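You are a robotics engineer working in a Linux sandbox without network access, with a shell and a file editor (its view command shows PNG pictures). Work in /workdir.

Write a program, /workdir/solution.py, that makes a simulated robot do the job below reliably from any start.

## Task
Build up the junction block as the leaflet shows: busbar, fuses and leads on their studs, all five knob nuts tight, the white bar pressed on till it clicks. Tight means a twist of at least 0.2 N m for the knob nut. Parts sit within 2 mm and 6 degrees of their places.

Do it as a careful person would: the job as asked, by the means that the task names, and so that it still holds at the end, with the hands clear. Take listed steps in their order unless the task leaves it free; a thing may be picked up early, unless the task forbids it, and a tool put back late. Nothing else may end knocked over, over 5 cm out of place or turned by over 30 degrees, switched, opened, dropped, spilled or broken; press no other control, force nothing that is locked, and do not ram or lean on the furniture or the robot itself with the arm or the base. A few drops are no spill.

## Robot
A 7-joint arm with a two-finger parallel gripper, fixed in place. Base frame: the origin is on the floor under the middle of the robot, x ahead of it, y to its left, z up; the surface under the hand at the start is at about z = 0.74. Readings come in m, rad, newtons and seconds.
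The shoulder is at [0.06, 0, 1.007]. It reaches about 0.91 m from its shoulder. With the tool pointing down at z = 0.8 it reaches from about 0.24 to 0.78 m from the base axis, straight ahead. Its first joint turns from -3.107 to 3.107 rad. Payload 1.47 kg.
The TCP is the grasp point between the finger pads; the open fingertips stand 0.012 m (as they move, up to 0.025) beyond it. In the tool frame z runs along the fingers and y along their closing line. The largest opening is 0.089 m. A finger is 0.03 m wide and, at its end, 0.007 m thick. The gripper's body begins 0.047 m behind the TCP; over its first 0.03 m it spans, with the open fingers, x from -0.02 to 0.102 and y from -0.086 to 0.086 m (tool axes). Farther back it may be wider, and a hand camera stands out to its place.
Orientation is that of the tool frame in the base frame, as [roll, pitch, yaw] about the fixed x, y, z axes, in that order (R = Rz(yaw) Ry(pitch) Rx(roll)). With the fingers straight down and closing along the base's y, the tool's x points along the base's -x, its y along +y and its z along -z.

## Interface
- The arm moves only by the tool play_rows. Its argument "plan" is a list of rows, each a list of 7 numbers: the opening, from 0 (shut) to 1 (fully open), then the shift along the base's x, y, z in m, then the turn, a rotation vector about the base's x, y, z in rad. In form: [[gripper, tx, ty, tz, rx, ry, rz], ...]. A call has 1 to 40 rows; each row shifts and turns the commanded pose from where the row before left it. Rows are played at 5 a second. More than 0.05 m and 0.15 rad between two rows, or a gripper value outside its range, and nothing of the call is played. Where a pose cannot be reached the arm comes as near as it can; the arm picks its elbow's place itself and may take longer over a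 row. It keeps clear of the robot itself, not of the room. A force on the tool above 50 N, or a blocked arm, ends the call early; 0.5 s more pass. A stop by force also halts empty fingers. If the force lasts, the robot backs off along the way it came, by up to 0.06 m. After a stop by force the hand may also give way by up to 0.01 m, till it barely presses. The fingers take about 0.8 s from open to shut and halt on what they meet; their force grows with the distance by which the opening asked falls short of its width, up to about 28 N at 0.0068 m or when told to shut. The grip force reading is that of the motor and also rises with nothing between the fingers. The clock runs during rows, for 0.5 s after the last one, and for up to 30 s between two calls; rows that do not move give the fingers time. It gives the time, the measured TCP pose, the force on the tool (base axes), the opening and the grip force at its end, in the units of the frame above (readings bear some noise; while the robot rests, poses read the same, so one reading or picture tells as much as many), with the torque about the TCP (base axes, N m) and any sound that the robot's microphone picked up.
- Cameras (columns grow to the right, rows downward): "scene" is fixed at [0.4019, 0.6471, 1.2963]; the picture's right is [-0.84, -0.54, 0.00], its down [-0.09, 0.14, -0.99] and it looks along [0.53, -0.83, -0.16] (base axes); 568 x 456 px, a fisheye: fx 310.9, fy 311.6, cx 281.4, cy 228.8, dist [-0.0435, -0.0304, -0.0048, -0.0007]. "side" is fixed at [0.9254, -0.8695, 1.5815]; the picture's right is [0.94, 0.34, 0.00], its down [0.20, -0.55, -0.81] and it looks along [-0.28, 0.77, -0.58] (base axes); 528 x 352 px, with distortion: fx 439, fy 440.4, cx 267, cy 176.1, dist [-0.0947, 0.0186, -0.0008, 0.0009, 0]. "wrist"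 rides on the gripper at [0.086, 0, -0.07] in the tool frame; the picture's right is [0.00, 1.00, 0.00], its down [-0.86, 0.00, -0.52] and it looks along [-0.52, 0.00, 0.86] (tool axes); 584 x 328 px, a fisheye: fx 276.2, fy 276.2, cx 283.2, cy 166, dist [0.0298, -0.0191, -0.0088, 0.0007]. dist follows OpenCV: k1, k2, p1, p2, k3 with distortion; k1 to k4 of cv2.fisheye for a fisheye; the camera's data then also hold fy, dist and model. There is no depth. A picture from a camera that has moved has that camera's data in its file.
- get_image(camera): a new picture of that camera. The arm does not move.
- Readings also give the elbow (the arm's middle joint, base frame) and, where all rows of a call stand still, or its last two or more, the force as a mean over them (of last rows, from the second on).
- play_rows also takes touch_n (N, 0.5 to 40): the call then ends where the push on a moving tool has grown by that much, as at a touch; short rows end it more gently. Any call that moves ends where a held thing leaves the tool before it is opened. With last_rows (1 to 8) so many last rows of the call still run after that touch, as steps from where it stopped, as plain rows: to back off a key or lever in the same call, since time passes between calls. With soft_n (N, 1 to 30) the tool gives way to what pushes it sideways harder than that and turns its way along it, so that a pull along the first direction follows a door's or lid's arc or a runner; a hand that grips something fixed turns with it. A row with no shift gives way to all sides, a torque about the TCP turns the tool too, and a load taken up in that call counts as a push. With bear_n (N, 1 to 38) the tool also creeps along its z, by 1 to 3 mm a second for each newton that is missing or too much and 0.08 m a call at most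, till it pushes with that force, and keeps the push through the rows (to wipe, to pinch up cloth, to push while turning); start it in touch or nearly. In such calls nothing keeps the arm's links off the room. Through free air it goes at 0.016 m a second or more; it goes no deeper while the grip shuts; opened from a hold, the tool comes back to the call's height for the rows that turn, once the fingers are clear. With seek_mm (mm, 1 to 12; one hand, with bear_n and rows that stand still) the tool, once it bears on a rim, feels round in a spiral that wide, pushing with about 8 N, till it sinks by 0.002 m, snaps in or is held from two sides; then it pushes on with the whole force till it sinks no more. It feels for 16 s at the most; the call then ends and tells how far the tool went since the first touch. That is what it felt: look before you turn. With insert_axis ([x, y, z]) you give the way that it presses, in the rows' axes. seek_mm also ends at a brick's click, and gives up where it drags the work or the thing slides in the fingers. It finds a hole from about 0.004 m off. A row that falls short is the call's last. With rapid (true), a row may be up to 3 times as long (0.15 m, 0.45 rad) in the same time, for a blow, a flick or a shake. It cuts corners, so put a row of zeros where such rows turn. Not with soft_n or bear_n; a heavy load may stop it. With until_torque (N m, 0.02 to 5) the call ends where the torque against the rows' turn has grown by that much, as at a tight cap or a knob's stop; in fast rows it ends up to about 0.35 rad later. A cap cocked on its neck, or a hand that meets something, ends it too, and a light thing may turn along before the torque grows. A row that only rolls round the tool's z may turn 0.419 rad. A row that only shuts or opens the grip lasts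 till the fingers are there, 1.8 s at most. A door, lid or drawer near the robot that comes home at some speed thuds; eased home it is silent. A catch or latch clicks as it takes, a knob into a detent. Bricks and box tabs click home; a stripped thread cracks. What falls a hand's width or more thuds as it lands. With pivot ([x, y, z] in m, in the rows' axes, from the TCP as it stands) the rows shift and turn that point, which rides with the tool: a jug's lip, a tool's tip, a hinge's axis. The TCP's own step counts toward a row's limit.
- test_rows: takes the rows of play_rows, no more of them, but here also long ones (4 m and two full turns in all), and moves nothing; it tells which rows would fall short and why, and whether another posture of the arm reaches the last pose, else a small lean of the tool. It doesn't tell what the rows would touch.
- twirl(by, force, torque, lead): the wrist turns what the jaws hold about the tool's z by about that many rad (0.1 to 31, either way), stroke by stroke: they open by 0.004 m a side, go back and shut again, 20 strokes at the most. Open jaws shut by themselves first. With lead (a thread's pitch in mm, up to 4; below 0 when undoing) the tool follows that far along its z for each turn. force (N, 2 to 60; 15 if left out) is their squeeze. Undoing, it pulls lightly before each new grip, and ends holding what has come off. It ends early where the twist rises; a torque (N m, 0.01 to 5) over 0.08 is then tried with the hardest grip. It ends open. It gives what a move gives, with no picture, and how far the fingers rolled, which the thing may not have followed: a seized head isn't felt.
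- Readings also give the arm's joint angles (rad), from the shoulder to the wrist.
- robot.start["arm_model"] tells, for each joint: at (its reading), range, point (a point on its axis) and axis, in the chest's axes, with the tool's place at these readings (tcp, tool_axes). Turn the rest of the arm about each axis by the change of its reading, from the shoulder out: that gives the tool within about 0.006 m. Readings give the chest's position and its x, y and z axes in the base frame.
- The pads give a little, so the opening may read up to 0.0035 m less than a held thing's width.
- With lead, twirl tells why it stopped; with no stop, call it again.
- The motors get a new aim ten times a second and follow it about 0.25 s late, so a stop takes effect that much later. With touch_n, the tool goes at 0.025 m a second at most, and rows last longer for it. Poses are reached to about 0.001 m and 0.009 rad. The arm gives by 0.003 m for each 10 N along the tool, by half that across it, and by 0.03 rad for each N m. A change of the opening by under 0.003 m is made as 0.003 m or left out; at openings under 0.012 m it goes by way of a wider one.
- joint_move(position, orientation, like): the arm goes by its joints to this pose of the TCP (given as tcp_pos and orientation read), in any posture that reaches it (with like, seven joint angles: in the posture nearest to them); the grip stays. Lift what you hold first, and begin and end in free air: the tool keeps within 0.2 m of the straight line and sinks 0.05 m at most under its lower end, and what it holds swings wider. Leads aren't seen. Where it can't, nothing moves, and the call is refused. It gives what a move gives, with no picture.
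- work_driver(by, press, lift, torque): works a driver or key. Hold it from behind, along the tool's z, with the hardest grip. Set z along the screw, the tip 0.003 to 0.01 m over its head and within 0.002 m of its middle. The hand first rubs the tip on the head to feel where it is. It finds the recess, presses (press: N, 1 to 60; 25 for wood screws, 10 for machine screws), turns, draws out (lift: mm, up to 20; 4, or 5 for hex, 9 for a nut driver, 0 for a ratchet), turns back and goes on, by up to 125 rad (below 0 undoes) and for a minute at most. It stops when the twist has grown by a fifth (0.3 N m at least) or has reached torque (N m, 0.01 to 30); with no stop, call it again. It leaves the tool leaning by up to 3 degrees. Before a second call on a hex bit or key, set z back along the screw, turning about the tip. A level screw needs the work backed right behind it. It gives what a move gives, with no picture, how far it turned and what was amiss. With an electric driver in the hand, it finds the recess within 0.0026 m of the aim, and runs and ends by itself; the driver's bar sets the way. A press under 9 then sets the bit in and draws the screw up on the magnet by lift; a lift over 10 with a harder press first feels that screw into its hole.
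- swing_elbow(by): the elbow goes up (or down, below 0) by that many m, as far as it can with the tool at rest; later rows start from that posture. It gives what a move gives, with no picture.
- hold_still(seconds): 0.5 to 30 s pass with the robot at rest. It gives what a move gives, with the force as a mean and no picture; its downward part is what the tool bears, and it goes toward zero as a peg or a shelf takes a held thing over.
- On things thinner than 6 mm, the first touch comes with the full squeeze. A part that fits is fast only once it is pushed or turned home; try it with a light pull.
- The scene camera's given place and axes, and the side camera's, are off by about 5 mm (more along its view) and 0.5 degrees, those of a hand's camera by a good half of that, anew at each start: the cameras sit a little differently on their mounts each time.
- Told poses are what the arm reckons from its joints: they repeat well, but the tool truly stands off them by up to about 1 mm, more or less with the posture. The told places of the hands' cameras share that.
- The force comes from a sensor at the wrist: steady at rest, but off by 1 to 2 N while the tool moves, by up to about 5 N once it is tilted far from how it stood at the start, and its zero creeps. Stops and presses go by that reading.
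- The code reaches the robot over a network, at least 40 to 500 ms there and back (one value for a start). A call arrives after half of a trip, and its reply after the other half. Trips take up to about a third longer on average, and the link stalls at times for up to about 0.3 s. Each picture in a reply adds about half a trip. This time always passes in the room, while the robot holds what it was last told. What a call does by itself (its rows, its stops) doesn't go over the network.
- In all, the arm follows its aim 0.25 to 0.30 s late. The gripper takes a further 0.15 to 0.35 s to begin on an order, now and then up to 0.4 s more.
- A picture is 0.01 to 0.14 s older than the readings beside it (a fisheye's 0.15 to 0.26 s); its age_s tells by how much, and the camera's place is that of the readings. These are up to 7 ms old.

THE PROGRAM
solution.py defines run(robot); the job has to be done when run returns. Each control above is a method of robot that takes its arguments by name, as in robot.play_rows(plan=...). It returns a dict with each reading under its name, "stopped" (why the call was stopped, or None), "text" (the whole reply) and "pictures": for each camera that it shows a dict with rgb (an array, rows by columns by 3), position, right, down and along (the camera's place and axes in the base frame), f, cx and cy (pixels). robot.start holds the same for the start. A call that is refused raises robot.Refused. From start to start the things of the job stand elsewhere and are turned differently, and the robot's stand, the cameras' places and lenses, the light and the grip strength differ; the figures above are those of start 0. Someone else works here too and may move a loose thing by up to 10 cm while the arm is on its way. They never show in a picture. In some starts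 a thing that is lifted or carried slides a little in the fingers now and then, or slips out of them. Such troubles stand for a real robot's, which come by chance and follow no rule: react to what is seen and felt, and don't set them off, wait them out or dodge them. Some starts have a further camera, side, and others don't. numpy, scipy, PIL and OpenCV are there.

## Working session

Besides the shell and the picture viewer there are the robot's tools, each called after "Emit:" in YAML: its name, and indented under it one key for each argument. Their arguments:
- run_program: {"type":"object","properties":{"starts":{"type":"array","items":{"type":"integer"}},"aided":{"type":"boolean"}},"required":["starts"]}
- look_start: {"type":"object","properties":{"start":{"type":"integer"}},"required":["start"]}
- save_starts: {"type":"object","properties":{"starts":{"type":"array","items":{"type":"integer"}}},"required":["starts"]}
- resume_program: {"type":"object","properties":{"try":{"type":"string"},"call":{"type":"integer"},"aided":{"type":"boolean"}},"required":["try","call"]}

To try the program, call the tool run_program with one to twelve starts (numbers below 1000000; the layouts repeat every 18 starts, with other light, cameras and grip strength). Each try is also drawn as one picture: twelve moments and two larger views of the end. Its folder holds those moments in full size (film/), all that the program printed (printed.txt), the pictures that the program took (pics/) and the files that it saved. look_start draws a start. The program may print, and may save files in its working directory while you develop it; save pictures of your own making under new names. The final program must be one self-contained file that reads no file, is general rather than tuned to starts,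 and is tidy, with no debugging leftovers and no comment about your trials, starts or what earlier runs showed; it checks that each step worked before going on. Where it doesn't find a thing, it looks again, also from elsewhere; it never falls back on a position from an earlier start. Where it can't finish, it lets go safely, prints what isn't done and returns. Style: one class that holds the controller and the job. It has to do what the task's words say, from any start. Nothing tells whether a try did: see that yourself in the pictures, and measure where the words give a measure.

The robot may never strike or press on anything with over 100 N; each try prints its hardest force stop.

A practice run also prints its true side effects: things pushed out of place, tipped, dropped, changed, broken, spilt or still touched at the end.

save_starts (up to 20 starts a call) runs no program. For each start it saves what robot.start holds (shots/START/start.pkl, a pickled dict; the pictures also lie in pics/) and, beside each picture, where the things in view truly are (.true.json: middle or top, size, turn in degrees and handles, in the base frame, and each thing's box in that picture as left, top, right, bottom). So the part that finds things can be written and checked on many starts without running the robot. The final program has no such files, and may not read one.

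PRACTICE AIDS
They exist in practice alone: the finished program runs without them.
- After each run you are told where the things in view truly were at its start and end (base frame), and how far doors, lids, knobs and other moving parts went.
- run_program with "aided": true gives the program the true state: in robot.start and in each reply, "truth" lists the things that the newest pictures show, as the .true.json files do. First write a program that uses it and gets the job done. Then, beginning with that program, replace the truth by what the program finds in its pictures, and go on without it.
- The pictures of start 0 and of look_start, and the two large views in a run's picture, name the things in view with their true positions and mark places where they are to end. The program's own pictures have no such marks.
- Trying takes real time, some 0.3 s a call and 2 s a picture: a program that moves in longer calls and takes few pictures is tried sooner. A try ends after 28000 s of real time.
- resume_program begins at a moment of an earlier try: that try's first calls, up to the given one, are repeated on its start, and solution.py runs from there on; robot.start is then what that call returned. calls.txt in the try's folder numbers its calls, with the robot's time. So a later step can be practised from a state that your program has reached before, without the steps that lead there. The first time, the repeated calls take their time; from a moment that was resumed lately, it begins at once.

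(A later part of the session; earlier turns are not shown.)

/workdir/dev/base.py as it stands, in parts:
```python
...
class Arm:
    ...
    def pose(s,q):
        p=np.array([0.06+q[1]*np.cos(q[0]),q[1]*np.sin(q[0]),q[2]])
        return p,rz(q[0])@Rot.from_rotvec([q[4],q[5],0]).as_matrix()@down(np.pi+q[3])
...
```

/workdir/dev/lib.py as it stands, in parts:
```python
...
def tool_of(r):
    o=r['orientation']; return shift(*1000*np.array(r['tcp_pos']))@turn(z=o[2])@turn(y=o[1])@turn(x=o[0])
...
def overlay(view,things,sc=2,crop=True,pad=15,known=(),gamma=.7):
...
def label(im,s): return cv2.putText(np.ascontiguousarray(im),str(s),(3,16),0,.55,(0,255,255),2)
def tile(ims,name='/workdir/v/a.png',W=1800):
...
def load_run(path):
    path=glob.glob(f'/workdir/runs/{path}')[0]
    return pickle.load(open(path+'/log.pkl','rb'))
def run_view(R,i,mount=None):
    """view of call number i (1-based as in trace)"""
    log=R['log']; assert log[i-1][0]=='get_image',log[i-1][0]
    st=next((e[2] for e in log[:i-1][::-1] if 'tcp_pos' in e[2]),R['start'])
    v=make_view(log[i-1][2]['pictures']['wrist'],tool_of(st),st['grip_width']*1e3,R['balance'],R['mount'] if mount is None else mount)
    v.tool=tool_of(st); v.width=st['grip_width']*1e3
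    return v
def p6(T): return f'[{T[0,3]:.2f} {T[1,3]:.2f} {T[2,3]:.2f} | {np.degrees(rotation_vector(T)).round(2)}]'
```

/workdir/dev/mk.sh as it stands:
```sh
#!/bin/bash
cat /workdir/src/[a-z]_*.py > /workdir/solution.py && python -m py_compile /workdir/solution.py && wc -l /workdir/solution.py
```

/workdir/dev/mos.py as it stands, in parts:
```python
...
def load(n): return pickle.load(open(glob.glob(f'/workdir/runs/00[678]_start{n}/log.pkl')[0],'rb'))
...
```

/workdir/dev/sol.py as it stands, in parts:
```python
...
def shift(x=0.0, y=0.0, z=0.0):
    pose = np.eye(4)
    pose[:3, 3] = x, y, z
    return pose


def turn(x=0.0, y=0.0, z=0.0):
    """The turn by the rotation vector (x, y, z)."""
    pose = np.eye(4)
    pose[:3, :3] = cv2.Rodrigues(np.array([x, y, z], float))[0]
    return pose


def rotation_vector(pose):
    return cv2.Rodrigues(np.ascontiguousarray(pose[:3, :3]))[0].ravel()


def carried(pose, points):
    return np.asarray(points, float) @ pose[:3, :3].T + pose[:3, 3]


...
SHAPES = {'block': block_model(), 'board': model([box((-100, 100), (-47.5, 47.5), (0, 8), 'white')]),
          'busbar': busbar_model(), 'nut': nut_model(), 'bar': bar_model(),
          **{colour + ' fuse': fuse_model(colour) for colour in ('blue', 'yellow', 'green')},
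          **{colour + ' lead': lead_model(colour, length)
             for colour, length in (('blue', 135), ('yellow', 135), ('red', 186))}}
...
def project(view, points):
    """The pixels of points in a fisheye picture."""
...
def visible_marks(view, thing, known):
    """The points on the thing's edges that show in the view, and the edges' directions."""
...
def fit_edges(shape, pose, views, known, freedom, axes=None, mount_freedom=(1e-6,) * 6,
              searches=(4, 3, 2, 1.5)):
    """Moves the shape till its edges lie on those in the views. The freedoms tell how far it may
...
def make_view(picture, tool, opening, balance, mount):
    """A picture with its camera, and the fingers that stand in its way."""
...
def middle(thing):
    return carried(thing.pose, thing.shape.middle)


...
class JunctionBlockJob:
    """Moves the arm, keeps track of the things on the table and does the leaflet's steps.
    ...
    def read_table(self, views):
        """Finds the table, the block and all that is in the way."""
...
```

Emit:
resume_program:
  try: "009_start6"
  call: 32

```text
start 6: the program ran to its end; ended at 85 s after 55 calls; force stops 0; side effects: none; picture: runs/010_start6/film.png
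truly, at the start (base frame, m): copper busbar middle [0.546, -0.252, 0.759], turned -96.0 degrees; yellow strip fuse middle [0.354, -0.177, 0.747], turned 79.0 degrees; blue strip fuse middle [0.461, -0.51, 0.747], turned 42.0 degrees; red battery lead middle [0.498, 0.44, 0.746], turned 98.0 degrees; yellow battery lead middle [0.406, 0.155, 0.746], turned 154.0 degrees; blue battery lead middle [0.463, 0.335, 0.746], turned 84.0 degrees; knob nut middle [0.629, -0.16, 0.754], turned -132.0 degrees; knob nut middle [0.653, -0.064, 0.754], turned 130.0 degrees; knob nut middle [0.306, -0.362, 0.754], turned -172.0 degrees; knob nut middle [0.653, -0.26, 0.754], turned 81.0 degrees; knob nut middle [0.368, -0.088, 0.754], turned -73.0 degrees; white clamp bar middle [0.654, 0.169, 0.747], turned 85.0 degrees; green strip fuse middle [0.4, -0.28, 0.747], turned -90.0 degrees; nut board middle [0.52, -0.249, 0.749], turned -96.0 degrees
truly, at the end (base frame, m): copper busbar middle [0.546, -0.252, 0.759], turned -96.0 degrees; yellow strip fuse middle [0.354, -0.177, 0.747], turned 79.0 degrees; blue strip fuse middle [0.461, -0.51, 0.747], turned 42.0 degrees; red battery lead middle [0.498, 0.44, 0.746], turned 98.0 degrees; yellow battery lead middle [0.406, 0.155, 0.746], turned 154.0 degrees; blue battery lead middle [0.463, 0.335, 0.746], turned 84.0 degrees; knob nut middle [0.629, -0.16, 0.754], turned -132.0 degrees; knob nut middle [0.653, -0.064, 0.754], turned 130.0 degrees; knob nut middle [0.306, -0.362, 0.754], turned -172.0 degrees; knob nut middle [0.653, -0.26, 0.754], turned 81.0 degrees; knob nut middle [0.368, -0.088, 0.754], turned -73.0 degrees; white clamp bar middle [0.654, 0.169, 0.747], turned 85.0 degrees; leaflet middle [0.804, -0.018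, 0.873], turned -85.0 degrees; nut board middle [0.52, -0.249, 0.749], turned -96.0 degrees
t: 84.6
tcp_pos: [0.7441, -0.017, 0.9856]
orientation: [-3.142, 0.002, -2.407]
ft_force: [0.3, 0.3, 0.0]
ft_torque: [-0.05, 0.05, 0.01]
grip_width: 0.0887
grasp_force: 0.1
joint angles: [0.084, 1.051, -0.513, 0.419, 0.449, 1.717, 2.288]
elbow: [0.338, -0.0019, 1.1131]
out of reach, approached as far as the arm can: row 6 (row 6: the arm is stretched; short by 0.028 m and 0.0 rad)
joints allow a turn about the tool's z of: [0.698, -5.411]
chest position: [0.0001, 0.0001, 1.007]
chest axes: [[1.0, 0.0, 0.0], [0.0, 1.0, 0.0], [0.0, 0.0, 1.0]]
```

```bash
cd /workdir && dev/mk.sh && cd dev && cat > t9.py <<'EOF'
from lib import *
R=load_run('009_start6'); E=pickle.load(open('/workdir/runs/010_start6/exp.pkl','rb'))
block=shift(595.3,-.7,739.4)@turn(z=np.radians(.2)); aim=np.zeros(3); T0=None
for d,r,p in E:
    T=tool_of(r); v=make_view(p['pictures']['wrist'],T,88,R['balance'],R['mount']); aim=aim+d
    f=fit_edges(SHAPES['block'],block,[v],[],(2,2,2,.01,.01,.01),axes=shift(*T[:3,3]))
    true=inv(f.pose@inv(block))@T
    if T0 is None: T0,U0=T,true
    print('aim',aim,'meas-aim',(T-T0)[:3,3]-aim,'seen-aim',(true-U0)[:3,3]-aim,'rot meas',(rotation_vector(T@inv(T0))*1e3).round(1),'seen',(rotation_vector(true@inv(U0))*1e3).round(1))
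EOF
python t9.py
```

```text
1308 /workdir/solution.py
aim [0. 0. 0.] meas-aim [0. 0. 0.] seen-aim [0. 0. 0.] rot meas [0. 0. 0.] seen [0. 0. 0.]
aim [0.3 0.  0. ] meas-aim [-0.3  0.   0. ] seen-aim [-0.28  0.02  0.01] rot meas [0. 0. 0.] seen [0.1 0.1 0.2]
aim [0.6 0.  0. ] meas-aim [ 0.3  0.  -0.2] seen-aim [ 0.38  0.35 -0.03] rot meas [0. 0. 0.] seen [-0.4  0.4 -0.4]
aim [0.9 0.  0. ] meas-aim [0.1 0.  0. ] seen-aim [0.33 0.07 0.09] rot meas [0. 0. 0.] seen [ 0.9  0.2 -0.2]
aim [1.2 0.  0. ] meas-aim [-0.2  0.   0. ] seen-aim [0.04 0.15 0.1 ] rot meas [0. 0. 0.] seen [ 0.5  0.4 -0.3]
aim [1.5 0.  0. ] meas-aim [ 0.5 -0.1 -0.1] seen-aim [ 0.37  0.12 -0.3 ] rot meas [1.5 1.3 0. ] seen [2.7 1.6 0.1]
aim [1.8 0.  0. ] meas-aim [ 0.3 -0.1  0.1] seen-aim [0.37 0.18 0.03] rot meas [0. 0. 0.] seen [0.1 0.9 0.1]
aim [2.1 0.  0. ] meas-aim [-0.  -0.1  0.1] seen-aim [0.04 0.17 0.  ] rot meas [0. 0. 0.] seen [0.3 0.6 0.2]
aim [1.8 0.  0. ] meas-aim [ 0.3 -0.1  0.1] seen-aim [0.34 0.17 0.01] rot meas [0. 0. 0.] seen [0.3 0.4 0.2]
aim [1.5 0.  0. ] meas-aim [ 0.6 -0.1  0.1] seen-aim [ 0.65  0.06 -0.05] rot meas [0. 0. 0.] seen [1.  0.5 0.2]
aim [1.2 0.  0. ] meas-aim [ 0.2  0.1 -0.1] seen-aim [ 0.37  0.34 -0.18] rot meas [0. 0. 0.] seen [ 0.5 -0.  -0.7]
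aim [0.9 0.  0. ] meas-aim [ 0.4  0.1 -0.2] seen-aim [ 0.55  0.42 -0.32] rot meas [0. 0. 0.] seen [ 0.8  0.2 -0.3]
aim [0.6 0.  0. ] meas-aim [ 0.7  0.1 -0.2] seen-aim [ 0.86  0.44 -0.31] rot meas [0. 0. 0.] seen [ 0.7  0.3 -0.3]
aim [0.6 0.3 0. ] meas-aim [ 0.7  0.3 -0.2] seen-aim [ 0.7  -0.48 -0.41] rot meas [0. 0. 0.] seen [0.1 0.  0.4]
aim [0.6 0.6 0. ] meas-aim [0.5 0.2 0.1] seen-aim [ 0.48  0.2  -0.17] rot meas [0. 0. 0.] seen [ 1.3 -0.1  0.1]
aim [0.6 0.9 0. ] meas-aim [ 0.5 -0.1  0.1] seen-aim [ 0.51 -0.11 -0.2 ] rot meas [0. 0. 0.] seen [1.4 0.2 0.2]
aim [0.6 1.2 0. ] meas-aim [ 0.5 -0.4  0.1] seen-aim [ 0.51 -0.39 -0.17] rot meas [0. 0. 0.] seen [1.2 0.3 0.2]
aim [0.6 1.5 0. ] meas-aim [0.5 0.8 0.1] seen-aim [ 0.61  0.52 -0.34] rot meas [0. 0. 0.] seen [1.7 0.  0.2]
aim [0.6 1.8 0. ] meas-aim [0.5 0.4 0.1] seen-aim [ 0.65  0.21 -0.25] rot meas [0. 0. 0.] seen [1.1 0.3 0.4]
aim [ 0.6  1.8 -1.5] meas-aim [ 0.6  0.1 -0.6] seen-aim [ 0.88  0.16 -0.06] rot meas [0. 0. 0.] seen [ 1.5 -1.2  0.2]
aim [ 0.6  1.8 -3. ] meas-aim [ 0.5  0.3 -0.1] seen-aim [ 0.55  0.19 -0.36] rot meas [0. 0. 0.] seen [1.  0.1 0.5]
aim [ 0.6  1.8 -4.5] meas-aim [0.5 0.1 0.3] seen-aim [0.5  0.04 0.19] rot meas [0. 0. 0.] seen [ 1.4 -0.4  0.5]
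aim [ 0.6  1.8 -6. ] meas-aim [ 0.4  0.4 -0.1] seen-aim [ 0.11  0.31 -0.33] rot meas [0. 0. 2.] seen [1.6 0.9 2.5]
aim [ 0.6  1.8 -7.5] meas-aim [0.5 0.2 0.2] seen-aim [ 0.68  0.36 -0.06] rot meas [0. 0. 0.] seen [ 1.  -0.3  0.4]
aim [ 0.6  1.8 -9. ] meas-aim [ 0.5  0.3 -0.2] seen-aim [ 0.01 -0.01 -0.49] rot meas [0. 0. 2.] seen [1.3 1.4 2.3]
aim [  0.6   1.8 -10.5] meas-aim [0.6 0.2 0.3] seen-aim [ 0.73 -0.29 -0.06] rot meas [0. 0. 0.] seen [2.3 0.6 0.5]
aim [  0.6   1.8 -12. ] meas-aim [ 0.4  0.3 -0.5] seen-aim [ 0.49  0.1  -0.47] rot meas [0. 0. 0.] seen [2.3 0.7 0.7]
```

```bash
cd /workdir/dev && cat > t8.py <<'EOF'
from lib import *
R=load_run('009_start6')
ims=[]
for n,tag,name,pose in R['trace']:
    if tag in('identify','hover') and n in (444,447,412,415,332,335):
        for m in ([n,n-3] if tag=='identify' else [n]):
            v=run_view(R,m)
            t=Record(shape=SHAPES[name],pose=pose)
            uv=project(v,middle(t)); h=42
            x0,y0=int(uv[0]-h),int(uv[1]-h)
            sc=3.5
            im=(255*(v.image[:,:,::-1].clip(0,255)/255.)**.5).astype(np.uint8)[y0:y0+2*h,x0:x0+2*h]
            im=cv2.resize(im,None,fx=sc,fy=sc,interpolation=cv2.INTER_CUBIC); im2=im.copy()
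            mk=visible_marks(v,t,[])
            for u,w in (project(v,carried(pose,mk[:,:3]))-(x0,y0)+.5)*sc-.5: cv2.circle(im2,(int(round(u)),int(round(w))),1,(255,0,255),-1)
            ims+= [label(im[::-1,::-1],m),im2[::-1,::-1]]
tile(ims)
EOF
python t8.py
```

```text
(no output)
```

View /workdir/v/a.png

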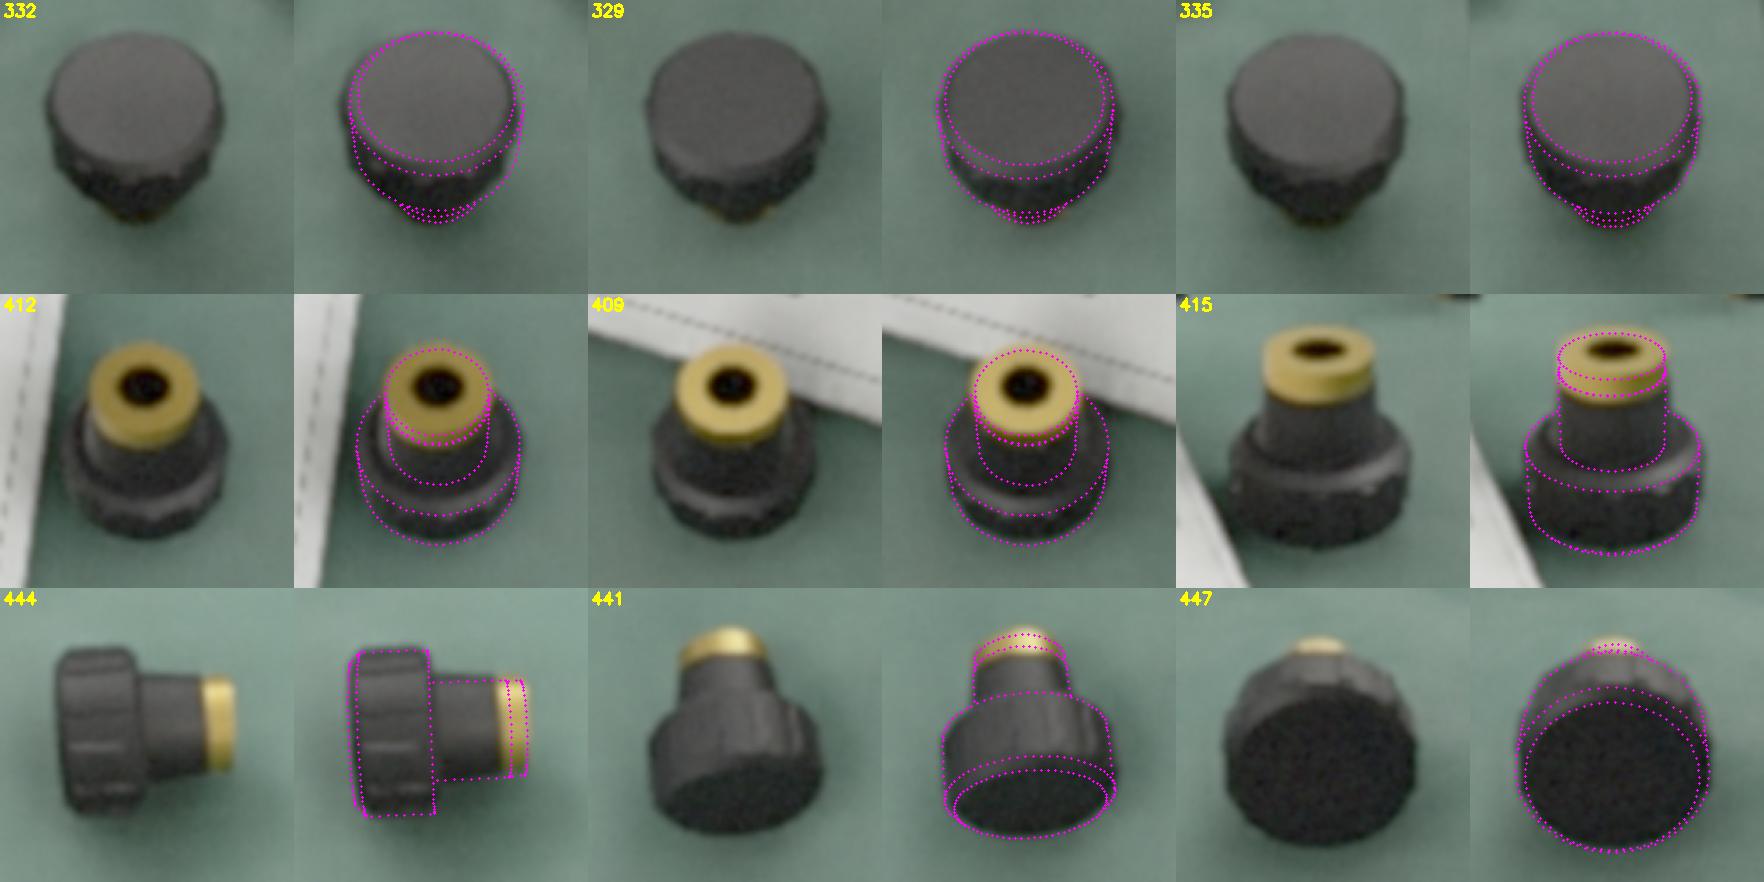

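```bash
cd /workdir/dev && cat > t10.py <<'EOF'
from lib import *
R=load_run(sys.argv[1])
idx=[i for i,e in enumerate(R['log'],1) if e[0]=='get_image'][:7]
V=[run_view(R,i,np.eye(4)) for i in idx]
class Rb: start=R['start']
J=JunctionBlockJob(Rb); J.read_table(V)
for t in J.things: print(t.name,p6(t.pose),middle(t))
L=[t for t in J.things if t.name=='leaflet'][0]
tile([cv2.resize(overlay(v,[L],crop=False),None,fx=.75,fy=.75,interpolation=cv2.INTER_AREA) for v in V[2:6]])
EOF
python t10.py 009_start6
```

```text
block [595.02 -4.42 740.00 | [ 0.   -0.   -0.32]] [534.52  -4.09 775.  ]
leaflet [710.48 -30.21 740.00 | [ 0.   -0.    4.97]] [806.61 -21.85 872.5 ]
board [518.02 -252.49 740.00 | [ 0.   -0.   83.91]] [ 518.02 -252.49  744.  ]
clutter [0.00 0.00 740.00 | [0. 0. 0.]] [842. 584. 795.]
clutter [0.00 0.00 740.00 | [0. 0. 0.]] [ 838.37 -610.95  795.  ]
clutter [0.00 0.00 740.00 | [0. 0. 0.]] [ 902. -440.  795.]
```

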